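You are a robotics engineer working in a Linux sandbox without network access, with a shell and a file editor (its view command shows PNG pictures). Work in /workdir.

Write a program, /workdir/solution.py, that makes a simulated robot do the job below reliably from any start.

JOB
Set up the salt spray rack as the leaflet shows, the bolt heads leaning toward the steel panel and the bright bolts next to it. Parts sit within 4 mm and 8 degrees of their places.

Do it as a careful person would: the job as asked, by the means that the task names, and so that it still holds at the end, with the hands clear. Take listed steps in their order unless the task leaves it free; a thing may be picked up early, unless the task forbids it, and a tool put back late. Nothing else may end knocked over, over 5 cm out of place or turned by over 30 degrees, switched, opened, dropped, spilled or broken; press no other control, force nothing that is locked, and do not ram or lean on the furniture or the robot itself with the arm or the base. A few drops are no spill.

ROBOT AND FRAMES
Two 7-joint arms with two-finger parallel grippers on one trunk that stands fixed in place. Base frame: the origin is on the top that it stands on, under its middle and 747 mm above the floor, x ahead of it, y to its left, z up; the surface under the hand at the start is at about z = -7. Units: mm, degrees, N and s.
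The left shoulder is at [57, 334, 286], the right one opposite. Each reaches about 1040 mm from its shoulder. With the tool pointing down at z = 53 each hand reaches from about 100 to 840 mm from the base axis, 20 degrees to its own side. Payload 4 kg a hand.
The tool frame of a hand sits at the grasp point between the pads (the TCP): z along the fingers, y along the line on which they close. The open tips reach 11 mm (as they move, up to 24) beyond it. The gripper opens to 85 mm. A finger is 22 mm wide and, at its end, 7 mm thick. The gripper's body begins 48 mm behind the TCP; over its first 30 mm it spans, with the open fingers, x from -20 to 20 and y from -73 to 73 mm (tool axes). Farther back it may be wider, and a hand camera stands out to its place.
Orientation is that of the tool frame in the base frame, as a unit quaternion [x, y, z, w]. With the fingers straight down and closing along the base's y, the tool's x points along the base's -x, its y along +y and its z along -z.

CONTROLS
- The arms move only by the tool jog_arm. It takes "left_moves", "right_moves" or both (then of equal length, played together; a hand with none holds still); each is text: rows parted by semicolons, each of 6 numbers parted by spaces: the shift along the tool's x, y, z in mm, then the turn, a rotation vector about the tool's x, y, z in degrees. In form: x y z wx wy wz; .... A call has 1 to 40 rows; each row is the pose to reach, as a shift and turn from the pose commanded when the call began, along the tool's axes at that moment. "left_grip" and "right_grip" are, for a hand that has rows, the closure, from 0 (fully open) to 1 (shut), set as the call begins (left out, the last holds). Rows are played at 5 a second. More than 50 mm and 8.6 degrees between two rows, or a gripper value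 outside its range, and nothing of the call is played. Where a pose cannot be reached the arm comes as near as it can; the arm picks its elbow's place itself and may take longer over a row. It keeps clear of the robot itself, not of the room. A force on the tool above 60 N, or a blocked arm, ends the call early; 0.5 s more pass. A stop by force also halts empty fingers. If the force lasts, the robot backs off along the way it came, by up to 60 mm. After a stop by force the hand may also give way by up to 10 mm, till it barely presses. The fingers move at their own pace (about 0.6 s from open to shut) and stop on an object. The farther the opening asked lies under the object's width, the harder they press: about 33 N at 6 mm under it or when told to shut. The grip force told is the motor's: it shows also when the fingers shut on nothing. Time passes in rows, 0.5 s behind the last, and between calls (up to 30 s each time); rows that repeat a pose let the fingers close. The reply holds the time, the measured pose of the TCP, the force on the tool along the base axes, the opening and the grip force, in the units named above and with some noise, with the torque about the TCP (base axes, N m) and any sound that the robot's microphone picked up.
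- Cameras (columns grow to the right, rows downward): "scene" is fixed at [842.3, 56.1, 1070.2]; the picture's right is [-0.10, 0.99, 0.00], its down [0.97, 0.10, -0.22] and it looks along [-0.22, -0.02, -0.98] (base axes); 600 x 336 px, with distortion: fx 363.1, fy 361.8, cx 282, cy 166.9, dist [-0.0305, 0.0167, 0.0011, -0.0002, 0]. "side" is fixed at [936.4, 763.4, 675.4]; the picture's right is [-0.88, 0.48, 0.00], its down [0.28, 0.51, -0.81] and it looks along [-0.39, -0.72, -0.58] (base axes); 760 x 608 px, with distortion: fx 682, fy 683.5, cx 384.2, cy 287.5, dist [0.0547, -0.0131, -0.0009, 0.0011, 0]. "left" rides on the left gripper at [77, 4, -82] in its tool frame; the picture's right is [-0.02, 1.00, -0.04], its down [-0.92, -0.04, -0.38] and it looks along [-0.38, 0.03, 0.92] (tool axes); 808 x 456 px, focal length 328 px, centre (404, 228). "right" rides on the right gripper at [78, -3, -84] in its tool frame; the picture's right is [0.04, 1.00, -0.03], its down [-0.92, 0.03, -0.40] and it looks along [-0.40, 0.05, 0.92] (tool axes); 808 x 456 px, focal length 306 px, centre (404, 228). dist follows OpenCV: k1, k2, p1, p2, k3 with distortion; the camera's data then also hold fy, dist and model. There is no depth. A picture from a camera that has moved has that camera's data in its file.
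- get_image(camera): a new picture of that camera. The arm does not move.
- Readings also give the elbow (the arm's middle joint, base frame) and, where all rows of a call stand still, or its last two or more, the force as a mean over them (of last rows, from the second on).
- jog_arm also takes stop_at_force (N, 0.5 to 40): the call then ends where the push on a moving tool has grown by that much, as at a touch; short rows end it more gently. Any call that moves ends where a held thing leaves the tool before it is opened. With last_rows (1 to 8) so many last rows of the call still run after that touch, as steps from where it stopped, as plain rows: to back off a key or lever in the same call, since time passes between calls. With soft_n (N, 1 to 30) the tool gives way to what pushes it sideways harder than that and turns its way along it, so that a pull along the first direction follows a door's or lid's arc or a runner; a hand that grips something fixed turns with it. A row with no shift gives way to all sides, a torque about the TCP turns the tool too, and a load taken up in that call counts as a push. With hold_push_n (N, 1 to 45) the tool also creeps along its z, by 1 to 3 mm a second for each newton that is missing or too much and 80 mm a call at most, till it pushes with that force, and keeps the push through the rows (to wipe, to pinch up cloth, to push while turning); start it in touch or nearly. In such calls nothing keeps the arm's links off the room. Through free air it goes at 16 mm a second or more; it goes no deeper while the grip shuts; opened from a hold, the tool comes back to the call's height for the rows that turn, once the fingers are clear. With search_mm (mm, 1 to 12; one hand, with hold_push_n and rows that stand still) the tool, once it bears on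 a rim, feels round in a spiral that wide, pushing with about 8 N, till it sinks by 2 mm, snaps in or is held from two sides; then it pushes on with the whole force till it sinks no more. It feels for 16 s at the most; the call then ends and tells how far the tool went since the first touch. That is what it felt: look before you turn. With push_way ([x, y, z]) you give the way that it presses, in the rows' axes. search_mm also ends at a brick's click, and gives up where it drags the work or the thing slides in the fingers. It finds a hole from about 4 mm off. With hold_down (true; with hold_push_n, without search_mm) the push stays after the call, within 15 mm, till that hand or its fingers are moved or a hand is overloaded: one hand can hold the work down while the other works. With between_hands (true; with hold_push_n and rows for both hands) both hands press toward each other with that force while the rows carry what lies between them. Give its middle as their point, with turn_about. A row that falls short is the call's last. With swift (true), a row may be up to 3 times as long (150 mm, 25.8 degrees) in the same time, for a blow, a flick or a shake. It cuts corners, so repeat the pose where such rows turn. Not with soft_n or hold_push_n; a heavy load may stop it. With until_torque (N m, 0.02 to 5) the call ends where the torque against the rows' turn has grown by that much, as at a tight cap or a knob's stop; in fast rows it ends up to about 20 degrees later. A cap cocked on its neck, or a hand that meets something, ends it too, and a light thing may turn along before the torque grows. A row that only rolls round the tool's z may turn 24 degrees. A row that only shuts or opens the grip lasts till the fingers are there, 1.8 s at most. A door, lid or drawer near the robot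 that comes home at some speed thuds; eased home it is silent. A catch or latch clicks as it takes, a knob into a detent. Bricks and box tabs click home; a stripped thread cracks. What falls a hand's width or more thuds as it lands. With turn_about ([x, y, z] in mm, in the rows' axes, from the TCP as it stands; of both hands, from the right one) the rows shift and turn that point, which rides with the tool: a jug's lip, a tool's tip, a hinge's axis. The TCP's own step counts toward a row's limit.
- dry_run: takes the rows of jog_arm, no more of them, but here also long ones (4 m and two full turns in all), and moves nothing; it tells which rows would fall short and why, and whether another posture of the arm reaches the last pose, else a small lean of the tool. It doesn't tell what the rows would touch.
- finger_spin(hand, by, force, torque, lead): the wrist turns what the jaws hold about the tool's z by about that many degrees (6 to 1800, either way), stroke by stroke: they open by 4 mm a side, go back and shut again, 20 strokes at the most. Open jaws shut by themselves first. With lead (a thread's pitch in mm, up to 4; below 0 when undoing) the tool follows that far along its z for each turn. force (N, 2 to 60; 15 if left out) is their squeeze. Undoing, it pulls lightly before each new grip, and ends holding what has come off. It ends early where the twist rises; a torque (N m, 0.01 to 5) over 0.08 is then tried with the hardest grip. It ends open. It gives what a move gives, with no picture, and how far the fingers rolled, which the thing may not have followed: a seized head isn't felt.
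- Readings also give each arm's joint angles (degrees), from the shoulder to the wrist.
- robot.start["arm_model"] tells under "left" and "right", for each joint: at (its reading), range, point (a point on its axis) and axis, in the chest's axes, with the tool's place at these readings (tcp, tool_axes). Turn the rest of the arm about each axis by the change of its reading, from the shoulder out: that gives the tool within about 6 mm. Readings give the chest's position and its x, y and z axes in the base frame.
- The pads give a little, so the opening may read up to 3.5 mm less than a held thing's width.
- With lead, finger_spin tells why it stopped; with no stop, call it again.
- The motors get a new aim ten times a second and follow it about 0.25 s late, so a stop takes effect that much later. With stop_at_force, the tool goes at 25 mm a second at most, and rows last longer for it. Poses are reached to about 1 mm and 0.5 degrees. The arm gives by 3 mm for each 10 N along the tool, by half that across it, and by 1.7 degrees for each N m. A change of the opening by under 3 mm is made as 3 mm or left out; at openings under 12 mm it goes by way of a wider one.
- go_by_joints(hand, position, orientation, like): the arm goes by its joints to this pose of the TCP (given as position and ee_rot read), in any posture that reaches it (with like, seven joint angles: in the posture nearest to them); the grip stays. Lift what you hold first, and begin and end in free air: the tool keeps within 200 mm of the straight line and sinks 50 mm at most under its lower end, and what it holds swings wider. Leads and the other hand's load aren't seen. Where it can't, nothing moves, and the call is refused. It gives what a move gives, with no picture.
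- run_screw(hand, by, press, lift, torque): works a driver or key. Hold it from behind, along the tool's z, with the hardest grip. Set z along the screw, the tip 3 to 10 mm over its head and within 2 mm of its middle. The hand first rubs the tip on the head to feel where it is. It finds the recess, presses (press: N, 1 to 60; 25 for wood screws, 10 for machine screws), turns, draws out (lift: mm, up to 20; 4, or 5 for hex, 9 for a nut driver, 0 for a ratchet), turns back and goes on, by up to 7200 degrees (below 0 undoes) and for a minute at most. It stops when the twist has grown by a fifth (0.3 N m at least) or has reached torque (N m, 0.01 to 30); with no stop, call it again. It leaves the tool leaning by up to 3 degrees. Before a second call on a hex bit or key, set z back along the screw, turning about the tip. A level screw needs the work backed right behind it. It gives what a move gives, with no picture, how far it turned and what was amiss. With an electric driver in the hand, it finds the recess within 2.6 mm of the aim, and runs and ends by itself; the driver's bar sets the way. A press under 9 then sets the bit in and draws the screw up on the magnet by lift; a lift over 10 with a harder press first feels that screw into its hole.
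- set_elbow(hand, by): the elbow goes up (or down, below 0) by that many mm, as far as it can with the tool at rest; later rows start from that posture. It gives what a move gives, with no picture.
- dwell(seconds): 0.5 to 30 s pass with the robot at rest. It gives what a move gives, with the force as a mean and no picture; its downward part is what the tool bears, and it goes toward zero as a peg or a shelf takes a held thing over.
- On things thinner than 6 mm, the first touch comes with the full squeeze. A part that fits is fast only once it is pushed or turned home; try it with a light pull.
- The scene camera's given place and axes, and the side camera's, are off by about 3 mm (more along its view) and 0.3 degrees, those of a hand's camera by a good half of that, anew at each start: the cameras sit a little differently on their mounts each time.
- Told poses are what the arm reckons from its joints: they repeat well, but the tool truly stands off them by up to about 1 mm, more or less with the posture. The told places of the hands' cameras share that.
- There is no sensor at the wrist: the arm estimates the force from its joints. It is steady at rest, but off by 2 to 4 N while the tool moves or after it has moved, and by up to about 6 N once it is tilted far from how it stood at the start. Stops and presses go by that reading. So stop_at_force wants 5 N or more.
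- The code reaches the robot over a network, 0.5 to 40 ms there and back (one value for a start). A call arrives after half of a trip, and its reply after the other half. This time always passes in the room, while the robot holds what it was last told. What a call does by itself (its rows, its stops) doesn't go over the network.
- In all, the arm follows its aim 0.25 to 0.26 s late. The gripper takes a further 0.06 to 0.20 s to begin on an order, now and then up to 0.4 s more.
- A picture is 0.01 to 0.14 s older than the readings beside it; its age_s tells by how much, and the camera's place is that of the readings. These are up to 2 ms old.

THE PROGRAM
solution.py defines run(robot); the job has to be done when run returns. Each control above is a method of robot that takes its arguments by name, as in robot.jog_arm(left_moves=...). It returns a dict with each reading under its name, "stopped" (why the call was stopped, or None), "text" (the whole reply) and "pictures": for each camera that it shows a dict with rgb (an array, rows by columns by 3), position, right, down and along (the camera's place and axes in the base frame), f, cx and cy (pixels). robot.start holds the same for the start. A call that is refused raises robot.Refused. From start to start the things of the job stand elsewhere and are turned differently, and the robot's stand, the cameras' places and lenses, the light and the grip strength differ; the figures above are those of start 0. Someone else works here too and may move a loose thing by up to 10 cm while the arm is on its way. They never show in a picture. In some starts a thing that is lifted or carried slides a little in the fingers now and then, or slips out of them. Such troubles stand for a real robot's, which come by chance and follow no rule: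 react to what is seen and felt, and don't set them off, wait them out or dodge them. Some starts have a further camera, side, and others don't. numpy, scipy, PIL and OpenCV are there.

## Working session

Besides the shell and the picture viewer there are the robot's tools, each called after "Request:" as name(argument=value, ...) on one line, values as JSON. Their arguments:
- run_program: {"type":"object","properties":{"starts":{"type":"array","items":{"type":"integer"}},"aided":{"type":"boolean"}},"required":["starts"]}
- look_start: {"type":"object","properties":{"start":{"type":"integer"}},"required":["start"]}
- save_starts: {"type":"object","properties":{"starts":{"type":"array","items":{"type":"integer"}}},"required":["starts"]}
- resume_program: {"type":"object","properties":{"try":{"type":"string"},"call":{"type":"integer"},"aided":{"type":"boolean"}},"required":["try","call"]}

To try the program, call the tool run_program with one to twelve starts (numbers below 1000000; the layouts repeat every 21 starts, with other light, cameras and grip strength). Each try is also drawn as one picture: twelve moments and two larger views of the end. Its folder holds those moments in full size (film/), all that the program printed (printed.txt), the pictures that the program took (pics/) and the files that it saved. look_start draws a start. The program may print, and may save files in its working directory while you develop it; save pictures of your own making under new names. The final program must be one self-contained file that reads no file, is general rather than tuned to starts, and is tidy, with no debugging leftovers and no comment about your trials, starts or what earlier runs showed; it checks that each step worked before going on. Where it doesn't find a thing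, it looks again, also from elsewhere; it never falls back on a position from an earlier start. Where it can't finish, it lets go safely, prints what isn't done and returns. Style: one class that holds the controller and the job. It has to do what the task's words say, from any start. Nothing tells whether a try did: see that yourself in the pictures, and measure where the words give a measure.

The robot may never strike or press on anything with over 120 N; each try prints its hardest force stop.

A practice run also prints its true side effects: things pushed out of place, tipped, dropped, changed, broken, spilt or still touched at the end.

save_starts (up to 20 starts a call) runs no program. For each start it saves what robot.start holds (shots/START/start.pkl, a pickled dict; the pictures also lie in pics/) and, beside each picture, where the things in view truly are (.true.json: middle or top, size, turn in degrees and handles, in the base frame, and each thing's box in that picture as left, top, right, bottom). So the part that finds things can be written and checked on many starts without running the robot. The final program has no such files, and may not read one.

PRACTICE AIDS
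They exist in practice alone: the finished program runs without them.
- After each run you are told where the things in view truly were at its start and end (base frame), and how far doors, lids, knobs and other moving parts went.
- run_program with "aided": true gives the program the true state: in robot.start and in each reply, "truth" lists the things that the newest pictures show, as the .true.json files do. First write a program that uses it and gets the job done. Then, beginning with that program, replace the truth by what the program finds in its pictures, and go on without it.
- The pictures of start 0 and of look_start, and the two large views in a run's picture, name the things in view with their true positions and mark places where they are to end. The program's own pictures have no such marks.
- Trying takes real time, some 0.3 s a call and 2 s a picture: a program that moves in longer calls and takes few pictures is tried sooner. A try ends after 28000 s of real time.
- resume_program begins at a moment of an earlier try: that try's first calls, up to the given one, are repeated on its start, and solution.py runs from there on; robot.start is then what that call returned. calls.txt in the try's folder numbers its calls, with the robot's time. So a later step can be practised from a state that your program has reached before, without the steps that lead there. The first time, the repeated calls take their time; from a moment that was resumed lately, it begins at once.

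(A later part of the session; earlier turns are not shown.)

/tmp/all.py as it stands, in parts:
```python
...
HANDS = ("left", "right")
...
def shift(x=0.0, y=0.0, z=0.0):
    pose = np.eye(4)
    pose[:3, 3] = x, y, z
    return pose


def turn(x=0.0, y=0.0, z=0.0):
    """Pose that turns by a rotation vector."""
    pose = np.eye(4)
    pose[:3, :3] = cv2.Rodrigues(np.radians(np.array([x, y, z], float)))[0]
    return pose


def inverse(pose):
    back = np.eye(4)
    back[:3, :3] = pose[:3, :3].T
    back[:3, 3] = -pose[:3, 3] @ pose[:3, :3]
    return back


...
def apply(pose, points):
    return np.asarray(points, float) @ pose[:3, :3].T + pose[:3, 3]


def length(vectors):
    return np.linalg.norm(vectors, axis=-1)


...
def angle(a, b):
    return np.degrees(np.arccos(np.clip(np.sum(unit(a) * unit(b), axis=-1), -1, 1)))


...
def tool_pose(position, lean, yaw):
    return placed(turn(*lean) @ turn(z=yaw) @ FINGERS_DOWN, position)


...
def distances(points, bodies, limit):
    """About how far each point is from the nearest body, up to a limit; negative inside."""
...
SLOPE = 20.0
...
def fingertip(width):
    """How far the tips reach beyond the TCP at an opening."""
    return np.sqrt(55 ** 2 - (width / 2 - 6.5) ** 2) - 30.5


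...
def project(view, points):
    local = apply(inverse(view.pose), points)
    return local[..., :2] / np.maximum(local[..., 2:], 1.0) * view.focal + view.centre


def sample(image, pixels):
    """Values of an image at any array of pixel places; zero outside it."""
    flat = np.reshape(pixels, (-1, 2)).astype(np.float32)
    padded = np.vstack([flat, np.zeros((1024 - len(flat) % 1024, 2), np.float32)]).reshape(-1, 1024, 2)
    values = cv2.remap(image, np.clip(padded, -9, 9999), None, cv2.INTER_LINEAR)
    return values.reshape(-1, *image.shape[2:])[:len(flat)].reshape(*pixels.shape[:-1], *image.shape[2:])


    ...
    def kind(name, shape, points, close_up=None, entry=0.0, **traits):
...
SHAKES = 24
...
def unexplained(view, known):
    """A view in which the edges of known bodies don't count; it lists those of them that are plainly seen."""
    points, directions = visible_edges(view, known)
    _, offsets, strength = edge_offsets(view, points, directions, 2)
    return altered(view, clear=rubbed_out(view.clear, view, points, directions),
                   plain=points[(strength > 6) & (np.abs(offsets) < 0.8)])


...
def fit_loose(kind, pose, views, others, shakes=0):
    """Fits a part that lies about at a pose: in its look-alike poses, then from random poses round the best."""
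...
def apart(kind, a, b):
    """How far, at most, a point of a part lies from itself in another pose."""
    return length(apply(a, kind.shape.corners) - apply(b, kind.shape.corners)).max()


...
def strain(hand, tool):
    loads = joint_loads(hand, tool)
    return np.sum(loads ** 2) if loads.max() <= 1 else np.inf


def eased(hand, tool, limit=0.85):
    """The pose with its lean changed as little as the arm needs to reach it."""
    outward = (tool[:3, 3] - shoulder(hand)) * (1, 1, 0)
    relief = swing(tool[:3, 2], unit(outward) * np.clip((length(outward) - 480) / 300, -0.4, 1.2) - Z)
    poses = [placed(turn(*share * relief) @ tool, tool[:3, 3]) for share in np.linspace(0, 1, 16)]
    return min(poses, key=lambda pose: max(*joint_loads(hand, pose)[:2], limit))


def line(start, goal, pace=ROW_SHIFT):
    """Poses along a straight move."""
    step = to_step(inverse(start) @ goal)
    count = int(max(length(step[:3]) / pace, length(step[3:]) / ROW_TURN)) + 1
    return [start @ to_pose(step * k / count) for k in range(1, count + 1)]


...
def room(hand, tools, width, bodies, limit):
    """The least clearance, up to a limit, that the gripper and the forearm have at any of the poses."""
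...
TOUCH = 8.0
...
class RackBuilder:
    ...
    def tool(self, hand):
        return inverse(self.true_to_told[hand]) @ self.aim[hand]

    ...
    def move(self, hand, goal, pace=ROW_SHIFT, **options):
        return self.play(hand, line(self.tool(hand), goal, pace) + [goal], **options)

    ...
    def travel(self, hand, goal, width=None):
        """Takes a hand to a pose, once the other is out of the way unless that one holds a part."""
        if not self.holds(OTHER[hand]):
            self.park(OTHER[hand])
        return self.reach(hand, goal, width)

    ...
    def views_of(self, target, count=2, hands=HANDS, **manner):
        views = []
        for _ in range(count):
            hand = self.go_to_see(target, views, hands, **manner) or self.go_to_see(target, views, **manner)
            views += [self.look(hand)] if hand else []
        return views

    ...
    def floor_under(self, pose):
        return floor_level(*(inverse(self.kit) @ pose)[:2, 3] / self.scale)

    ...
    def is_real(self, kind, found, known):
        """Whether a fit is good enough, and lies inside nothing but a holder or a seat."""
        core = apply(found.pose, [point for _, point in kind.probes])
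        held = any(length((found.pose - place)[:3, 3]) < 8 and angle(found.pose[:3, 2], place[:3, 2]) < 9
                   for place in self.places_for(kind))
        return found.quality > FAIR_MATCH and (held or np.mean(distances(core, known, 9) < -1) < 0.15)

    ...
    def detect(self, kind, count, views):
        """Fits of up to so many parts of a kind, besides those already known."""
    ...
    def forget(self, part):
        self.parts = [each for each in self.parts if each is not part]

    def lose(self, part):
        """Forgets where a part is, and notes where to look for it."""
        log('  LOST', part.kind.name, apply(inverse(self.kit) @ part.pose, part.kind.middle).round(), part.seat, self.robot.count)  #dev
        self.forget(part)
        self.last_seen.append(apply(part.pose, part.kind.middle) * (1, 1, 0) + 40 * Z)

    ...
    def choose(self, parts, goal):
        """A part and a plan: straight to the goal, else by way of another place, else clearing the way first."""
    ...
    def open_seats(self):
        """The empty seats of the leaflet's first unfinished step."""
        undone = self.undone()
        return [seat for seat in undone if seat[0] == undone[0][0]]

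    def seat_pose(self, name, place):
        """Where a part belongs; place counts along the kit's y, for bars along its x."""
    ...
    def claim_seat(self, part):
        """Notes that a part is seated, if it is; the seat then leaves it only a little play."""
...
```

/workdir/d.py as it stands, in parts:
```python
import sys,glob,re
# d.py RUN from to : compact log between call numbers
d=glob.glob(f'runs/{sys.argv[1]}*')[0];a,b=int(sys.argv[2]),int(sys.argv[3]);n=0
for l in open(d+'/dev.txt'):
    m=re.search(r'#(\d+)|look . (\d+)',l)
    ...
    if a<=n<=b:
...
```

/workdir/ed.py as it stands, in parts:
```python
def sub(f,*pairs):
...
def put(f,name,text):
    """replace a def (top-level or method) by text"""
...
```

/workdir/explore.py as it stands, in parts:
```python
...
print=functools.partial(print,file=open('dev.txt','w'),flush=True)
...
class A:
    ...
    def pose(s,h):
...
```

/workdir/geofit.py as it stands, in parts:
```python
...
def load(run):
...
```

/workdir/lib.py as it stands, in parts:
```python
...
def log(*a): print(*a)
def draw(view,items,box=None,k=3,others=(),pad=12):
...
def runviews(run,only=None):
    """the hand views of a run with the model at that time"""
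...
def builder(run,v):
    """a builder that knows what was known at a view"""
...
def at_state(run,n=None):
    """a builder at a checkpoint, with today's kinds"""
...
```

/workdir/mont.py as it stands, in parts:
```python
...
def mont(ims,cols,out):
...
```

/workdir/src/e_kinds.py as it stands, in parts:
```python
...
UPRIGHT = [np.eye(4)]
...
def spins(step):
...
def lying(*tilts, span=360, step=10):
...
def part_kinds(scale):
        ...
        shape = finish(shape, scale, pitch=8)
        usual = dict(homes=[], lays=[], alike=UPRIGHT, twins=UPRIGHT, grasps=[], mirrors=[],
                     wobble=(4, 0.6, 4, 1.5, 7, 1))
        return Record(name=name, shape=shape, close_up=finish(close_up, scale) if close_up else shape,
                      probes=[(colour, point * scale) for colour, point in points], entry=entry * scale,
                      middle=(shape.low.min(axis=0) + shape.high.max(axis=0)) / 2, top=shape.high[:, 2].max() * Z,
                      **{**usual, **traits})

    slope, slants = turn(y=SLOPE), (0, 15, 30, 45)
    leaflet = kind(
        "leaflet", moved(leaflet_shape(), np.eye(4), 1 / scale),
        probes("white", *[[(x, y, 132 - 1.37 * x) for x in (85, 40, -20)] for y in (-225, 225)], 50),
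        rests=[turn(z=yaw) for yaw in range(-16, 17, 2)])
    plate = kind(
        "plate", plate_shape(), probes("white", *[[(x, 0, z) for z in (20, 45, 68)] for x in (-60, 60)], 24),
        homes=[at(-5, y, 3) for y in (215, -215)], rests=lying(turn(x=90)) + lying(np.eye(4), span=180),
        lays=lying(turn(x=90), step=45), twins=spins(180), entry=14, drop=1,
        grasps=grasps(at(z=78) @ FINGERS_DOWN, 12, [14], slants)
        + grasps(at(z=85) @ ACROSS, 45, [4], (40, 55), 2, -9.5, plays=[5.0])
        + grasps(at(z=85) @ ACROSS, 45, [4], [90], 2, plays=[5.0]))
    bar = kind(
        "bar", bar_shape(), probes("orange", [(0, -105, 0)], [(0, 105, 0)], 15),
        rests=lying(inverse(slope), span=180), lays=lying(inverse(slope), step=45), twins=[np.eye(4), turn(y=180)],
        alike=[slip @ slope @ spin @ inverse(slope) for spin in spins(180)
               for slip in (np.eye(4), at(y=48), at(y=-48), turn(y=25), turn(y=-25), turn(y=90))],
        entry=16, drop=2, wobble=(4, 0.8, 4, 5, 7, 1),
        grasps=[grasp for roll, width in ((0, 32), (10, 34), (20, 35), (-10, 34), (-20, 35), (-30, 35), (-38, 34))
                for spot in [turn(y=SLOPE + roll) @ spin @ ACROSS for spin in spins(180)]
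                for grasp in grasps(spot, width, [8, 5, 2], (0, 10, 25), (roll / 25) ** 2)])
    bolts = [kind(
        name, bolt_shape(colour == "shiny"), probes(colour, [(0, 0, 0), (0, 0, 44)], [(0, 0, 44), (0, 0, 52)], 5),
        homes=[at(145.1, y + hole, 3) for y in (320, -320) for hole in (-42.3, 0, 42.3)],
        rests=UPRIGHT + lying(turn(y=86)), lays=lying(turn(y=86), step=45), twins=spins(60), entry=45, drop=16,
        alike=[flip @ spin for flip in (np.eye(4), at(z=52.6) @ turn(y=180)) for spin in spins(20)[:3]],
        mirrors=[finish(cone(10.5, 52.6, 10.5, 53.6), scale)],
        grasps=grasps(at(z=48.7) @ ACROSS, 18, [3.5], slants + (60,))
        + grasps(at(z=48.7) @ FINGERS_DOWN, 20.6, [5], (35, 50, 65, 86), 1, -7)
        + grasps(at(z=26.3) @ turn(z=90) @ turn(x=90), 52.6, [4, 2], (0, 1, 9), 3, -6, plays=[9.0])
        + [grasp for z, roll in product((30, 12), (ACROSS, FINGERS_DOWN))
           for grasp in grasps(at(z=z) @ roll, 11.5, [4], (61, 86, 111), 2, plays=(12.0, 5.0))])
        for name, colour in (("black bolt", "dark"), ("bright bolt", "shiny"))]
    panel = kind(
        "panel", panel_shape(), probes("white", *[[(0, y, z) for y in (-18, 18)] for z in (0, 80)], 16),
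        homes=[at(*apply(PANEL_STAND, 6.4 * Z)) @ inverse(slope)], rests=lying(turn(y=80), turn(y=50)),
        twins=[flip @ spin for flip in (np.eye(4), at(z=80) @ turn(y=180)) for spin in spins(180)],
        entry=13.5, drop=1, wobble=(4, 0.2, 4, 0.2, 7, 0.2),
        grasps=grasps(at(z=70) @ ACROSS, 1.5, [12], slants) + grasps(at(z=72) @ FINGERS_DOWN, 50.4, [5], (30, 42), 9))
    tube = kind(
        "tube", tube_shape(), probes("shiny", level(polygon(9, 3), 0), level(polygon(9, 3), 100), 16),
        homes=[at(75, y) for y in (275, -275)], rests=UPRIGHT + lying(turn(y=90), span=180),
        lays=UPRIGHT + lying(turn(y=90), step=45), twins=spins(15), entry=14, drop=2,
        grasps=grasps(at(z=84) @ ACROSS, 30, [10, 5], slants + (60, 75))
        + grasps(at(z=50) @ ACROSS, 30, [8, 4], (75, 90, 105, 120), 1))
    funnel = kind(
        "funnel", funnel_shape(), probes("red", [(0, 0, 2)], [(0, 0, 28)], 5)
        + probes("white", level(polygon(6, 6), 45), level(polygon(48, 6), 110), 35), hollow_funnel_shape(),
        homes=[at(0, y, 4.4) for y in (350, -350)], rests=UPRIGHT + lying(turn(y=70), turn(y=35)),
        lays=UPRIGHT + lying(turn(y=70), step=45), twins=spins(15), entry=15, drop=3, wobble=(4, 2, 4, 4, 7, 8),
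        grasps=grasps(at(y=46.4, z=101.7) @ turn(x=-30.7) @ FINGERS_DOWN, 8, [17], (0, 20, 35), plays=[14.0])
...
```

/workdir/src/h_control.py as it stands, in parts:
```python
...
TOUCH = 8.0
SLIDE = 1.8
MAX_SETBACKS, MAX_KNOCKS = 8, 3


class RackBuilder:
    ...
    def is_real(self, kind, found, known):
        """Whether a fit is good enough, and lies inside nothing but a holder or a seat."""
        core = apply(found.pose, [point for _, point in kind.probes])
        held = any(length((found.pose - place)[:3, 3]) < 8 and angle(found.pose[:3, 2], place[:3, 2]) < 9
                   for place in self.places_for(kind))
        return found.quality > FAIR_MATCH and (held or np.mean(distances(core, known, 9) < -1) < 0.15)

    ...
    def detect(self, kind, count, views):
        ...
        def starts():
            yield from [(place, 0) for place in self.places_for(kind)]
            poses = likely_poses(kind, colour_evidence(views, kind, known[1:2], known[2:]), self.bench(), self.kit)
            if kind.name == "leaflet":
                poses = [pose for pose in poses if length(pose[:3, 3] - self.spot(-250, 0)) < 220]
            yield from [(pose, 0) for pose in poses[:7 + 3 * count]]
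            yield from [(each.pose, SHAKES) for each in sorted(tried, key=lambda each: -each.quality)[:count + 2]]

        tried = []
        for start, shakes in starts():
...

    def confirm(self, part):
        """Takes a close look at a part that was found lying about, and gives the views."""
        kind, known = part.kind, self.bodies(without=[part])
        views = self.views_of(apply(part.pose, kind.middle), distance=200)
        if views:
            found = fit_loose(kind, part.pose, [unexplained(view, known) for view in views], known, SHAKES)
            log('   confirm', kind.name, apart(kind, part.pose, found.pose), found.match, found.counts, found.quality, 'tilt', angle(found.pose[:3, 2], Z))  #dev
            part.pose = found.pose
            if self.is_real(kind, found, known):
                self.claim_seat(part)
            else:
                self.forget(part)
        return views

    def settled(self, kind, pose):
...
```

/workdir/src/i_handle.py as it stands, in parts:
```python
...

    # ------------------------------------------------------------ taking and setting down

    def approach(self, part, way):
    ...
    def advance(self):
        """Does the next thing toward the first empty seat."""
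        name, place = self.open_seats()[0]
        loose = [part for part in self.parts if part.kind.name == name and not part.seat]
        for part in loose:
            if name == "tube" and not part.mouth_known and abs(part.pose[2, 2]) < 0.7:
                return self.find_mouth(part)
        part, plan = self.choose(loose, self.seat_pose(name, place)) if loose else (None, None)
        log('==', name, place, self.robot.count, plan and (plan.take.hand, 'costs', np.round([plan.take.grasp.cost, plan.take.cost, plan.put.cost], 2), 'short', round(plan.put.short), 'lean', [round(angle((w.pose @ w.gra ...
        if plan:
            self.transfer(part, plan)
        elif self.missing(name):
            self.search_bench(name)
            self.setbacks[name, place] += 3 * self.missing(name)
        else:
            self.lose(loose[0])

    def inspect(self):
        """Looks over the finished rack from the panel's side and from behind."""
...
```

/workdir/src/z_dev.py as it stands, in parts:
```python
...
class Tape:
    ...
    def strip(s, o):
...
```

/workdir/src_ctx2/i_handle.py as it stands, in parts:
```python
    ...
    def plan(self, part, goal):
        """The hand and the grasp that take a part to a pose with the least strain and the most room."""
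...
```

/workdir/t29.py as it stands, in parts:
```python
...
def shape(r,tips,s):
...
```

View /workdir/v/a.png

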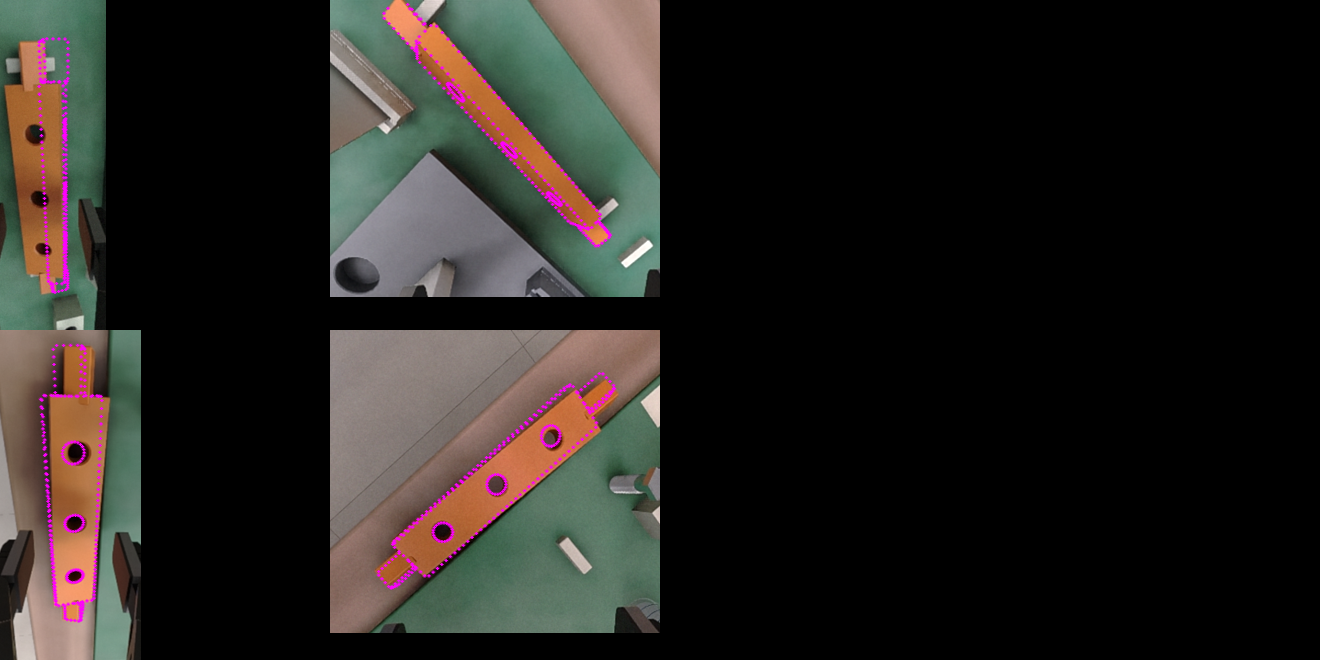

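```bash
cd /workdir && python3 d.py 017_start11 452 470 q | grep -v look | cut -c1-130 | head -14; python3 d.py 017_start16 396 419 | cut -c1-190 | head -30; python3 - <<'E'
import pickle
T=pickle.load(open('/workdir/runs/017_start16/tape.pkl','rb'))
for n in (410,412,413,414,415,510): print(n,T[n][0],T[n][2] and T[n][2]['text'][:230].replace('\n',' '))
E
cat > t41.py <<'E'
from lib import *
# crops round a kit point: t41.py run from to x y z [radius]
run,a,z=sys.argv[1],int(sys.argv[2]),int(sys.argv[3]);c=np.array(sys.argv[4:7],float);R=float(sys.argv[7]) if len(sys.argv)>7 else 70;ims=[]
for v in runviews(run,lambda d:a<=d['number']<=z):
    p=apply(v.kit,c);u=project(v,p);r=R*v.focal/length(p-v.pose[:3,3])
    if sample(v.clear,u[None])[0] and len(ims)<4:
        im=draw(v,[],np.r_[np.maximum(u-r,0),np.minimum(u+r,(808,456))].astype(int),320);cv2.putText(im,str(v.number),(3,15),0,.5,(0,255,255));ims.append(im)
mont(ims,4,'v/a.png')
E
python3 t41.py 017_start11 452 480 100 250 45
```

```text
LOST tube [70. 259. 195.] None 452
TRUE tube [98. 260. 45.] tilt 43 yaw 124.0
cand tube [15. -105. 54.] tilt 15 0.416 96.0 0 0.282 False
cand tube [7. -107. 26.] tilt 12 0.859 59.0 24 0.655 False
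cand tube [281. -338. 14.] tilt 85 0.307 301.0 24 0.288 False
cand tube [279. 406. 3.] tilt 93 0.371 359.0 24 0.352 False
missing {'tube': 1}
REPOSE left 18.624 [-0.05 0.13 -0.05 -0.02 -0.04 0.17] [-42.1, 45.5, -11.3, 78.1, -30.6, 78.1, 101.7] 3.268
TRUE tube [98. 260. 45.] tilt 43 yaw 124.0
cand tube [279. 440. 3.] tilt 89 0.418 488.0 0 0.402 True
cand tube [279. 418. 2.] tilt 89 0.419 535.0 0 0.404 True
cand tube [279. 482. 3.] tilt 89 0.411 409.0 0 0.392 True
cand tube [279. 406. 3.] tilt 93 0.404 581.0 0 0.391 True
cand tube [279. 552. 4.] tilt 89 0.487 305.0 0 0.458 True
#397 r n6 d [-95.1 12.5 -12.4] miss [-0.1 -0. 0.2 0.1 0.4 -0.2] F [0.3, -1.8, 0.5] w 85.3  
look r 398 [-0.2 0.2 0.4] [370] [449.]
#399 r n19 d [-10. 83.3 21.4] miss [0.6 -0.2 -0.1 0. -0.2 0.3] F [-1.1, -1.1, -0.7] w 85.3  
look r 400 [0.4 0.3 -0.] [1045] [1169.]
review tube ('tube', -1) 0.136 [0. 113.]
LOST tube [0. -119. 50.] ('tube', -1) 400
TRUE tube [7. -118. 52.] tilt 10 yaw -13.0
TRUE funnel [876. 781. -721.] tilt 70 yaw 25.0
cand tube [5. -115. 65.] tilt 14 0.435 328.0 0 0.353 False
cand tube [10. -119. 62.] tilt 13 0.463 310.0 0 0.394 True
cand tube [295. 458. 11.] tilt 102 0.319 246.0 0 0.295 False
cand tube [294. 440. 9.] tilt 83 0.352 239.0 0 0.326 False
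cand tube [8. -118. 54.] tilt 8 0.725 315.0 24 0.674 True
missing {'funnel': 1}
#403 r n10 d [-58.7 -135.5 84.3] miss [-0.5 -0.3 0.4 -0.2 0.3 -0.3] F [-1.6, -1.3, -0.5] w 85.3 
look r 404 [0.1 0.2 0.3] [700] [817.]
#405 r n18 d [1.6 24.1 3.4] miss [-0.4 0.2 0.1 0.1 -0.1 0.] F [0.4, -1.2, -0.5] w 85.3  
look r 406 [0.1 0.2 0.1] [280] [376.]
confirm tube 3.622 0.85 [119. 116.] 0.779 tilt 9.991
TRUE tube [7. -118. 52.] tilt 10 yaw -13.0
TRUE funnel [876. 781. -721.] tilt 70 yaw 25.0
cand tube [10. -118. 70.] tilt 4 0.384 576.0 0 0.328 False
cand tube [7. -118. 53.] tilt 10 0.712 554.0 24 0.68 False
cand tube [-381. 516. 43.] tilt 34 0.652 41.0 24 0.455 True
cand tube [4. -109. 54.] tilt 18 0.469 547.0 24 0.447 True
missing {'funnel': 1}
#407 r n20 d [-209.5 419.4 48.6] miss [0.8 0.3 -0.2 0.1 -0.1 -0.2] F [0.5, -0.3, -0.1] w 85.3 
#408 r n1 d [-0.1 -0.1 0.] miss [-0. -0.3 -0.2 0.1 -0.1 -0.] F [-0.5, -0.5, -0.7] w 85.3 
#409 l n20 d [479.3 244.3 -111.8] miss [-0.1 0.8 0. 0.1 -0.3 0.] F [0.2, 1.7, -0.4] w 85.3 
#410 l n20 d [-65.9 372.9 236.1] miss [77.1 -144.8 -233.5 -0.2 -0.5 -1.5] F [4.5, 1.7, 1.2] w 85.3  SHORT {'left hand out of reach, approached as far as the arm can': "row 7 (row 7: the arm 
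410 jog_arm t: 745.6 left_position: [-9.1, -26.3, 442.4] left_ee_rot: [0.716, -0.698, 0.018, 0.02] left_ft_force: [4.5, 1.7, 1.2] left_torque: [-0.18, 0.63, -0.08] left_grip_width: 85.3 left_grip_force: 0.0 left_joint angles: [87.3, 5.5, -15.
412 jog_arm t: 748.1 left_position: [-8.5, -26.6, 441.0] left_ee_rot: [0.717, -0.697, 0.017, 0.02] left_ft_force: [4.2, 1.5, 2.0] left_torque: [-0.13, 0.61, -0.04] left_grip_width: 85.3 left_grip_force: 0.1 left_joint angles: [87.1, 5.5, -15.
413 go_by_joints t: 755.1 left_position: [380.0, 520.1, 329.9] left_ee_rot: [0.766, -0.643, 0.0, -0.001] left_ft_force: [1.1, 1.3, -0.2] left_torque: [-0.12, 0.14, 0.05] left_grip_width: 85.3 left_grip_force: 0.0 left_joint angles: [-29.2, 8.7, 2.
414 jog_arm t: 762.8 left_position: [222.1, 4.5, 443.6] left_ee_rot: [0.732, -0.681, 0.012, 0.011] left_ft_force: [1.4, -0.4, 0.6] left_torque: [0.04, 0.48, -0.07] left_grip_width: 85.3 left_grip_force: 0.0 left_joint angles: [35.4, 7.9, -32.
415 jog_arm t: 764.7 left_position: [-8.2, -25.9, 443.1] left_ee_rot: [0.715, -0.698, 0.019, 0.019] left_ft_force: [2.8, 1.3, 1.0] left_torque: [-0.16, 0.5, -0.13] left_grip_width: 85.3 left_grip_force: 0.0 left_joint angles: [62.6, 8.1, -46.
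510 jog_arm t: 1012.5 left_position: [380.1, 519.2, 330.1] left_ee_rot: [0.768, -0.641, -0.001, -0.001] left_ft_force: [3.0, 0.4, -1.8] left_torque: [0.02, 0.51, -0.05] left_grip_width: 85.3 left_grip_force: 0.0 left_joint angles: [-24.5, 8.5
```

View /workdir/v/a.png

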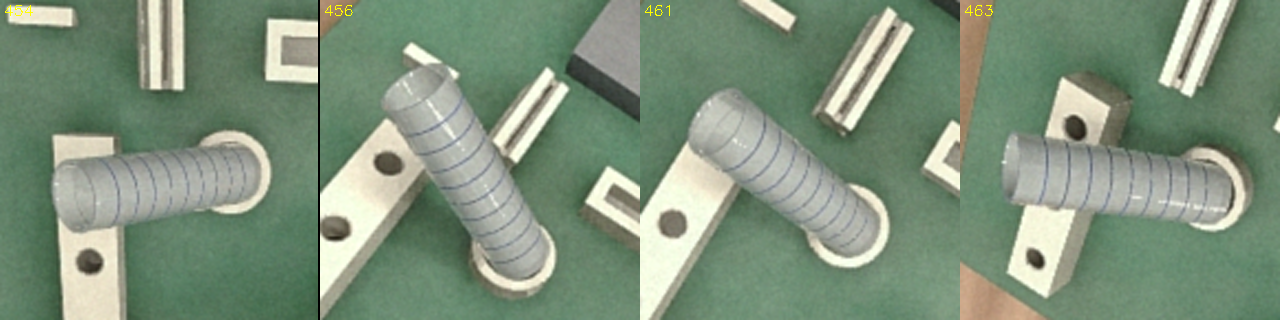

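```bash
cd /workdir && ls -la src | head -20; grep -n "def nudge\|without_background\|base_on_kit" src/*.py | cut -c1-120; grep -n "^==\|SEATED\|LOST\|confirm" runs/017_start16/dev.txt | tail -22 | cut -c1-170; pgrep -fa t37
```

```text
total 124
drwxr-xr-x  2 agent agent  4096 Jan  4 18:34 .
drwxr-xr-x 13 agent agent  4096 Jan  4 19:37 ..
-rw-r--r--  1 agent agent  2157 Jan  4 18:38 a_geo.py
-rw-r--r--  1 agent agent  6404 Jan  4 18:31 b_shapes.py
-rw-r--r--  1 agent agent  7170 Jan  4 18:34 c_parts.py
-rw-r--r--  1 agent agent 11953 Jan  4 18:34 d_vision.py
-rw-r--r--  1 agent agent  6951 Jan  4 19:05 e_kinds.py
-rw-r--r--  1 agent agent  9169 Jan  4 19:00 f_detect.py
-rw-r--r--  1 agent agent  5535 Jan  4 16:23 g_arm.py
-rw-r--r--  1 agent agent 25735 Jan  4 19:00 h_control.py
-rw-r--r--  1 agent agent 21269 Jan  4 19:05 i_handle.py
-rw-r--r--  1 agent agent  3057 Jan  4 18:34 z_dev.py
src/f_detect.py:53:def without_background(view, known, front):
src/h_control.py:21:        self.kit, self.base_on_kit, self.scale = np.eye(4), np.eye(4), USUAL_SCALE
src/h_control.py:226:        return self.kit @ self.base_on_kit @ placed(pose, pose[:3, 3] * self.scale)
src/h_control.py:236:        self.fixtures = [(finish(ground_shape(), scale), kit), (finish(base_shape(), scale), kit @ 
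src/h_control.py:256:                self.base_on_kit = inverse(self.kit) @ found.motion @ base[1]
src/h_control.py:258:                log('  BASE MOVED', to_step(self.base_on_kit))  #dev
src/i_handle.py:175:        views = [without_background(view, self.bodies(), (kind.shape, tool @ load.grip)) for view in
src/z_dev.py:19:    _views.append(dict(number=view.number, camera=view.camera, pose=view.pose, carrier=view.carrier, cle
449:== tube -1 273 ('right', 'costs', array([0., 0., 0.]), 'short', 0, 'lean', [0, 0])
467:  LOST tube [  10. -277.  157.] None 285
483:   confirm tube 1.767 0.826 [ 76. 132.] 0.664 tilt 0.018
485:== tube -1 296 ('right', 'costs', array([0., 0., 0.]), 'short', 0, 'lean', [0, 0])
515:  SEATED ('tube', -1) [0.34 0.51 0.33] 0.4 314
516:== funnel 1 314 ('left', 'costs', array([0., 0., 0.]), 'short', 0, 'lean', [31, 31])
535:  LOST funnel [-29. 282. 173.] None 328
548:   confirm funnel 2.296 0.723 [218. 189.] 0.68 tilt 80.68
550:== funnel 1 339 ('left', 'costs', array([0., 0., 0.]), 'short', 0, 'lean', [51, 31])
580:  SEATED ('funnel', 1) [ 0.46 -0.07 -0.24] 0.1 359
581:== funnel -1 359 ('right', 'costs', array([0., 0., 0.]), 'short', 0, 'lean', [31, 31])
601:  LOST funnel [   1. -119.  186.] None 373
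622:   confirm funnel 122.149 0.132 [183. 250.] 0.1 tilt 78.743
640:== funnel -1 396 None
646:  LOST tube [   0. -119.   50.] ('tube', -1) 400
659:   confirm tube 3.622 0.85 [119. 116.] 0.779 tilt 9.991
771:== tube -1 508 ('right', 'costs', array([0.44, 0.37, 0.  ]), 'short', 0, 'lean', [5, 30])
780:== tube -1 516 ('right', 'costs', array([0.84, 0.32, 0.  ]), 'short', 0, 'lean', [5, 30])
788:== tube -1 523 ('right', 'costs', array([1.  , 0.  , 0.21]), 'short', 0, 'lean', [12, 45])
796:== tube -1 530 ('right', 'costs', array([1.4, 0. , 0. ]), 'short', 0, 'lean', [12, 45])
804:== tube -1 537 ('left', 'costs', array([0.84, 0.06, 0.53]), 'short', 0, 'lean', [19, 30])
815:== tube -1 547 ('left', 'costs', array([0.44, 0.45, 0.57]), 'short', 0, 'lean', [19, 30])
```

```bash
cd /workdir && python3 d.py 017_start16 508 523 | cut -c1-260 | head -16; python3 - <<'E'
from lib import *
b=at_state('017_start16',516)
print([(p.kind.name,apply(inverse(b.kit)@p.pose,p.kind.middle).round(),p.seat) for p in b.parts if p.kind.name in('tube','funnel')])
E
grep -n "cand tube" runs/017_start11/dev.txt | grep True | awk '{print $4,$5,$6,$7,$8,$9,$(NF-1)}' | sort | uniq -c | sort -rn | head -8;  grep -n "confirm" runs/017_start11/dev.txt | tail -12 | cut -c1-110
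```

```text
#509 r n20 d [110.3 -85.6 -424.1] miss [-0.4 -0.4 0.2 -0.2 0. 0.1] F [0.5, -0.9, -0.2] w 39.5 
#510 r n20 d [98.4 -461.9 4.] miss [-92.6 117.9 -118.5 3.3 -8. 19.5] F [0.6, -2.0, -1.4] w 39.5  SHORT {'right hand out of reach, approached as far as the arm can': "row 11 (row 11: the arm would meet the robot's body; s
#511 r n18 d [77. -137.7 280.6] miss [-80.3 126.3 -299.3 3.3 -7.9 19.] F [-0.3, -0.7, -1.0] w 39.5  SHORT {'right hand out of reach, approached as far as the arm can': "row 2 (row 2: the arm would meet the robot's body; 
#512 r n3 d [5.3 0.3 74.8] miss [-5.1 -0.7 -72.3 0.1 -0. -0.] F [0.2, -0.8, -0.6] w 39.5  {saf20} SHORT {'right hand out of reach, approached as far as the arm can': "row 1 (row 1: the arm would meet the robot's body; sh
REPOSE right None [-620.62 -228.78 169.38 2.09 3.9 67.18] [-29.4, 8.8, 2.0, 92.7, -0.4, 78.6, 111.4] 0.053
#514 r n20 d [454.4 -221. -125.2] miss [0.4 0.8 0.3 0.2 -0.3 0.2] F [-0.4, -1.4, 0.1] w 39.5 
#515 r n20 d [203.3 -327.4 233.9] miss [-90.6 104.5 -224.7 0.3 -0.7 12.8] F [-0.4, -0.8, -0.1] w 39.5  SHORT {'right hand out of reach, approached as far as the arm can': "row 8 (row 8: the arm would meet the robot's bod
#516 r n4 d [-0. -0. -30.] miss [-0.8 0.5 -0.7 0. 0.1 0.1] F [-0.1, -2.0, -0.1] w 39.5 
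== tube -1 516 ('right', 'costs', ([0.84, 0.32, 0.]), 'short', 0, 'lean', [5, 30])
#517 r n15 d [63.9 -123.9 324.5] miss [-83.5 107. -321.9 0.3 -0.6 12.5] F [0.8, -0.8, 0.8] w 39.5  SHORT {'right hand out of reach, approached as far as the arm can': "row 2 (row 2: the arm would meet the robot's body; s
#518 r n15 d [62.1 -120.9 321.7] miss [-83.5 107.1 -321.8 0.3 -0.6 12.5] F [0.8, -0.7, 0.9] w 39.5  SHORT {'right hand out of reach, approached as far as the arm can': "row 2 (row 2: the arm would meet the robot's body; 
#519 r n4 d [-6. -3.4 101.] miss [6. 3.3 -99.1 0. -0. 0.] F [-0.4, -0.8, -0.7] w 39.5  {saf20} SHORT {'right hand out of reach, approached as far as the arm can': "row 1 (row 1: the arm would meet the robot's body; short
REPOSE right None [-598.6 -286.22 105.52 -0.77 -4.08 73.65] [-28.5, 8.6, 3.0, 92.8, -0.7, 78.5, 111.9] 0.22
#521 r n20 d [465.5 -256.7 -114.9] miss [-0.3 1.9 0.7 0.5 0.1 0.2] F [0.0, -1.1, 0.8] w 39.5 
#522 r n20 d [185.4 -300. 245.7] miss [-90.6 106.4 -237.5 0.3 -1. 13.2] F [-0.7, -0.6, -0.1] w 39.5  SHORT {'right hand out of reach, approached as far as the arm can': "row 7 (row 7: the arm would meet the robot's body;
#523 r n4 d [-0. -0. -30.] miss [-0.5 0.2 -0.2 0. 0.1 0.1] F [-1.0, -0.5, 1.0] w 39.5 
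[('tube', array([  0., 119.,  50.]), ('tube', 1)), ('funnel', array([  1., 119., 132.]), ('funnel', 1)), ('tube', array([-381.,  516.,   43.]), None)]
      1 [279. 554. 4.] tilt 89 0.494 0.464
      1 [279. 554. 4.] tilt 89 0.49 0.461
      1 [279. 554. 4.] tilt 89 0.482 0.452
      1 [279. 552. 4.] tilt 89 0.487 0.458
      1 [279. 520. 3.] tilt 90 0.468 0.42
      1 [279. 520. 3.] tilt 90 0.462 0.415
      1 [279. 519. 4.] tilt 90 0.447 0.423
      1 [279. 519. 3.] tilt 90 0.468 0.42
263:   confirm black bolt 5.415 0.773 [23. 47.] 0.586 tilt 2.915
356:   confirm black bolt 1.007 0.653 [79. 83.] 0.583 tilt 87.378
487:   confirm bright bolt 3.157 0.634 [66.  61.5] 0.551 tilt 86.709
714:   confirm tube 19.583 0.358 [100. 107.] 0.328 tilt 92.114
853:   confirm tube 14.331 0.104 [77. 62.] 0.091 tilt 90.653
947:   confirm tube 14.763 0.301 [143. 151.] 0.012 tilt 71.277
```

```bash
cd /workdir && python3 - <<'E'
from ed import *
sub('e_kinds','[8, 5, 2], (0, 10, 25)','[8, 5, 2, 0, -2.2], (0, 10, 25)',
'rests=UPRIGHT + lying(turn(y=90), span=180),\n','\n        rests=UPRIGHT + lying(turn(y=90), span=180) + leaning,\n',
'rests=UPRIGHT + lying(turn(y=86)), lays=lying(turn(y=86), step=45), twins=spins(60), entry=45, drop=16,\n',
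'rests=UPRIGHT + lying(turn(y=86)) + leaning, lays=lying(turn(y=86), step=45), twins=spins(60),\n        entry=45, drop=16,\n',
'rests=lying(turn(x=90)) + lying(np.eye(4), span=180),','rests=lying(turn(x=90), turn(x=60)) + lying(np.eye(4), span=180),',
'slope, slants = turn(y=SLOPE), (0, 15, 30, 45)','slope, slants, leaning = turn(y=SLOPE), (0, 15, 30, 45), lying(turn(y=45), step=20)')
sub('h_control','angle(found.pose[:3, 2], place[:3, 2]) < 9','angle(found.pose[:3, 2], place[:3, 2]) < 15',
'''            yield from [(each.pose, SHAKES) for each in sorted(tried, key=lambda each: -each.quality)[:count + 2]]
''','''            yield from [(each.pose, SHAKES) for each in sorted(tried, key=lambda each: -each.quality)[:count + 2]]
            yield from [(pose, SHAKES) for pose in poses[:count + 1]]
''')
put('h_control','confirm','''
    def confirm(self, part):
        """Takes a close look at a part that was found lying about, and gives the views."""
        kind, known = part.kind, self.bodies(without=[part])
        views = self.views_of(apply(part.pose, kind.middle), distance=200)
        found = views and fit_loose(kind, part.pose, [unexplained(view, known) for view in views], known, SHAKES)
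        if found: log('   confirm', kind.name, apart(kind, part.pose, found.pose), found.match, found.counts, found.quality, 'tilt', angle(found.pose[:3, 2], Z))  #dev
        if found and self.is_real(kind, found, known):
            part.pose = found.pose
            self.claim_seat(part)
        else:
            self.forget(part)
        return views
''')
sub('i_handle','''    # ------------------------------------------------------------ taking and setting down
''','''    def plan_shove(self, part):
        """A hand and the ends of a stroke with which its shut fingers push a part toward free room."""
        bodies, points = self.bodies(without=[part]), apply(part.pose, part.kind.shape.skin)
        middle, chance = apply(part.pose, part.kind.middle), np.random.default_rng(sum(self.setbacks.values()))
        spots = np.array([(x, y, z) for x, y, _ in [middle, *chance.choice(points, 5)]
                          for z in (points[:, 2].max() - 6, middle[2] - 2)])
        strokes = []
        for bearing in range(0, 360, 10):
            axes = turn(z=bearing)[:3, :3]
            gaps = np.array([distances(points + axes @ (way, 0, 2), bodies[1:], 30) for way in (0, 10, 20, SHOVE)])
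            gain = gaps[-1].mean() + 3 * min(gaps.min(), 0) + chance.uniform(0, 2)
            gain += 10 * (self.floor_under(shift(*middle + 70 * axes[:, 0])) >= 0)
            for spot, hand, yaw in product(spots, HANDS, range(0, 360, 90)):
                along, across, up = ((points - spot) @ axes).T
                struck = along[(np.abs(across) < 7) & (up > 2)]
                if len(struck):
                    ends = [eased(hand, tool_pose(spot + axes @ (struck.min() + way, 0, 0), np.zeros(3), bearing + yaw),
                                  0.7) @ shift(z=-fingertip(0)) for way in (-16, SHOVE - 9)]
                    strokes.append((gain - length(spot - middle) / 15 - strain(hand, ends[0]), hand, *ends))
        for _, hand, start, end in sorted(strokes, key=lambda stroke: -stroke[0]):
            if (room(hand, line(shift(z=60) @ start, start, 20), 0, self.bodies(), 2) > 1
                    and room(hand, line(start, end, 8), 0, bodies, 2) > 1):
                return Record(hand=hand, start=start, end=end)
        return None

    # ------------------------------------------------------------ taking and setting down

    def shove(self, part):
        """Pushes a part that can't be gripped where it lies; afterwards it has to be found anew."""
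        stroke = self.plan_shove(part)
        log('  NUDGE', part.kind.name, stroke and [apply(inverse(self.kit) @ p, fingertip(0) * Z).round() for p in (stroke.start, stroke.end)])  #dev
        if stroke and self.travel(stroke.hand, shift(z=50) @ stroke.start, 0):
            if self.move(stroke.hand, stroke.start, 6, stop_at_force=TOUCH):
                self.move(stroke.hand, stroke.end, 4, stop_at_force=TOUCH)
            self.move(stroke.hand, eased(stroke.hand, shift(z=80) @ self.tool(stroke.hand)), 15)
        self.lose(part)
''','''        else:
            self.lose(loose[0])
''','''        else:
            self.shove(loose[0])
''')
sub('h_control','SLIDE = 1.8\n','SLIDE = 1.8\nSHOVE = 30.0\n')
E
grep -n "homes=\[at(75" -A2 src/e_kinds.py | cat -A | cut -c1-100 | head -3
cat > t42.py <<'E'
from lib import *
import lib,re
# detection after each forced drop, from the first two views
for run in sys.argv[1:]:
    looks=[];armed=False;out=[]
    for l in open(f'runs/{run}/dev.txt'):
        if '  look ' in l: looks.append(int(l.split()[2]))
        if 'LOST' in l: armed=l.split('[')[0][7:].strip()
        m=re.match(r' +TRUE (.*) \[(.*)\] tilt (\d+)',l)
        if m and armed==m.group(1):
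            armed=False;c=np.array(m.group(2).split(),float)
            if c[2]<-50 or any(length(c-o)<3 for o in out): continue
            out.append(c);V=runviews(run,looks[-2:]);b=builder(run,V[-1]);k=b.kinds[m.group(1)];L=[];lib.log=lambda *a:L.append(a);t=time.time()
            P=b.detect(k,1,V);e=[round(length(apply(inverse(b.kit)@p,k.middle)-c)) for p in P]
            print(run[:3],run[9:],looks[-1],k.name,'tilt',m.group(3),'err',e,'q',[max([round(float(a[-2]),2) for a in L if a[0]=='   cand' and (length(a[2]-c)<25)==s and a[-1]],default=0) for s in (True,False)],round(time.time()-t),'s','' if e and e[0]<15 else '<<<<',flush=True)
E
cat > t43.py <<'E'
from lib import *
f=open('stuck.pkl','rb');C=[]
while True:
    try: C.append(pickle.load(f))
    except EOFError: break
for run,n,name,p in [('017_start12',121,'bar',None),('017_start19',148,'bar',None),('017_start19',104,'bar',None)]+C:
    b=at_state(run,n);goal=b.seat_pose(*b.open_seats()[0]);part=min([q for q in b.parts if q.kind.name==name and not q.seat],key=lambda q:length((q.pose-goal)[:2,3]));K=inverse(b.kit);t=time.time()
    if p is None: plan=b.choose([part],goal)[1];print('plan',plan and (plan.cost,plan.take.cost),time.time()-t)
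    else: part.pose=p
    m=apply(K@part.pose,part.kind.middle)
    if abs(m[0])<60 and abs(m[1])<90 and 'bolt' in name: continue
    t=time.time();s=b.plan_shove(part);print(name,m.round(),'axis',(K@part.pose)[:2,2].round(1),s and (s.hand,*[apply(K@q,fingertip(0)*Z).round().tolist() for q in (s.start,s.end)],round(angle(s.start[:3,2],-Z))),round(time.time()-t),flush=True)
E
timeout 570 python3 t42.py 017_start11 017_start12 017_start14 017_start16 017_start19 017_start36 > /tmp/o1 2>&1 & timeout 570 python3 t43.py > /tmp/o2 2>&1; wait; cat /tmp/o1 /tmp/o2
```

```text
99:        homes=[at(75, y) for y in (275, -275)], $
100-        rests=UPRIGHT + lying(turn(y=90), span=180) + leaning,$
101-        lays=UPRIGHT + lying(turn(y=90), step=45), twins=spins(15), entry=14, drop=2,$
017 11 75 plate tilt 0 err [1] q [0.74, 0] 0 s 
017 11 169 black bolt tilt 0 err [1] q [0.58, 0] 0 s 
017 11 231 black bolt tilt 86 err [1] q [0.54, 0] 1 s 
017 11 317 bright bolt tilt 86 err [2] q [0.53, 0] 1 s 
017 11 456 tube tilt 43 err [] q [0, 0] 3 s <<<<
017 12 49 plate tilt 0 err [1] q [0.71, 0] 0 s 
017 12 86 bar tilt 94 err [1] q [0.63, 0] 1 s 
017 14 57 plate tilt 0 err [0] q [0.65, 0] 0 s 
017 14 118 bar tilt 54 err [2] q [0.55, 0] 0 s 
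017 14 217 bright bolt tilt 0 err [2] q [0.54, 0] 0 s 
017 14 333 tube tilt 0 err [2] q [0.53, 0] 0 s 
017 14 396 funnel tilt 75 err [1] q [0.72, 0] 0 s 
017 14 417 funnel tilt 75 err [1] q [0.73, 0] 0 s 
017 14 466 funnel tilt 75 err [1] q [0.73, 0] 0 s 
017 16 41 plate tilt 0 err [1] q [0.67, 0] 0 s 
017 16 289 tube tilt 0 err [1] q [0.57, 0] 0 s 
017 16 332 funnel tilt 81 err [0] q [0.71, 0] 0 s 
017 16 400 tube tilt 10 err [] q [0, 0] 2 s <<<<
017 19 44 plate tilt 0 err [1] q [0.72, 0] 0 s 
017 19 61 plate tilt 0 err [1] q [0.67, 0] 0 s 
017 19 109 bar tilt 15 err [1] q [0.86, 0] 0 s 
017 36 45 plate tilt 0 err [1] q [0.66, 0] 0 s 
017 36 199 bright bolt tilt 86 err [1] q [0.53, 0] 1 s 
017 36 308 tube tilt 90 err [4] q [0.43, 0] 3 s 
017 36 363 tube tilt 90 err [525] q [0.5, 0.53] 0 s <<<<
plan None 2.433394432067871
bar [142. 105.  16.] axis [ 1. -0.] ('left', [119.0, 8.0, 14.0], [143.0, 36.0, 14.0], 0) 6
plan (np.float64(2.5070302369140154), np.float64(1.1461339334471803)) 2.7360994815826416
bar [ 231. -187.    1.] axis [0.2 0. ] ('right', [261.0, -232.0, -1.0], [241.0, -201.0, -1.0], 0) 6
plan (np.float64(2.617389847471148), np.float64(1.256493544004313)) 2.238276958465576
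bar [ 230. -186.    0.] axis [ 0.3 -0. ] ('right', [256.0, -98.0, -2.0], [246.0, -133.0, -2.0], 8) 8
tube [-43. 102.  31.] axis [ 1. -0.] ('right', [-79.0, 72.0, 29.0], [-78.0, 109.0, 29.0], 0) 9
black bolt [ 64. 159.   7.] axis [ 1.  -0.2] None 40
plate [-57.  -3.  23.] axis [0.8 0.6] ('right', [-46.0, -79.0, 23.0], [-51.0, -42.0, 23.0], 0) 7
plate [ 14. 127.  22.] axis [0.3 0.9] ('right', [16.0, 65.0, 22.0], [15.0, 101.0, 22.0], 0) 7
tube [ 18. 297.  14.] axis [0.5 0.9] None 44
black bolt [ 64. 194.   7.] axis [0. 1.] None 38
tube [-13. 297.  14.] axis [0.9 0.3] ('left', [39.0, 337.0, 12.0], [19.0, 305.0, 12.0], 0) 7
tube [  22. -114.   31.] axis [0.9 0.5] ('left', [-41.0, -123.0, 28.0], [-5.0, -128.0, 29.0], 0) 16
tube [ -38. -158.   14.] axis [ 1. -0.] ('right', [-99.0, -141.0, 22.0], [-63.0, -151.0, 22.0], 0) 6
plate [  10. -102.   23.] axis [ 0.9 -0.5] ('left', [5.0, -20.0, 22.0], [7.0, -57.0, 22.0], 0) 6
black bolt [ 64. -44.  25.] axis [0.3 0.9] None 31
```

```bash
cd /workdir && ls && wc -l src/*.py && ls runs 2>/dev/null | tail -30
```

```text
G.json
R.pkl
bright.pkl
build.py
crop.py
d.py
e.py
ed.py
explore.py
g2.py
geofit.py
lib.py
mont.py
mouths.pkl
old
pics
q.py
resume.py
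runs
s.py
shots
show.py
solution.py
src
src_ctx2
src_ctx3
src_ctx4
src_ctx5
stack.py
start0
stuck.pkl
t1.py
t10.py
t11.py
t12.py
t13.py
t14.py
t15.py
t16.py
t17.py
t18.py
t19.py
t2.py
t20.py
t21.py
t22.py
t23.py
t24.py
t25.py
t26.py
t27.py
t28.py
t29.py
t3.py
t30.py
t31.py
t32.py
t33.py
t34.py
t35.py
t36.py
t37.py
t38.py
t39.py
t4.py
t40.py
t41.py
t42.py
t43.py
t5.py
t6.py
t7.py
t8.py
t9.py
tr.py
v
x_drop.py
x_first.py
x_mouth.py
x_resume.py
x_survey.py
    90 src/a_geo.py
   152 src/b_shapes.py
   158 src/c_parts.py
   220 src/d_vision.py
   111 src/e_kinds.py
   171 src/f_detect.py
   120 src/g_arm.py
   466 src/h_control.py
   427 src/i_handle.py
    45 src/z_dev.py
  1960 total
009_start22
010_start21
010_start31
010_start34
010_start39
011_start34
011_start39
012_start10
012_start13
012_start31
012_start34
013_start17
013_start26
013_start3
014_start26
015_start28
015_start32
015_start4
015_start9
016_start46
016_start47
016_start48
016_start49
016_start51
017_start11
017_start12
017_start14
017_start16
017_start19
017_start36
```

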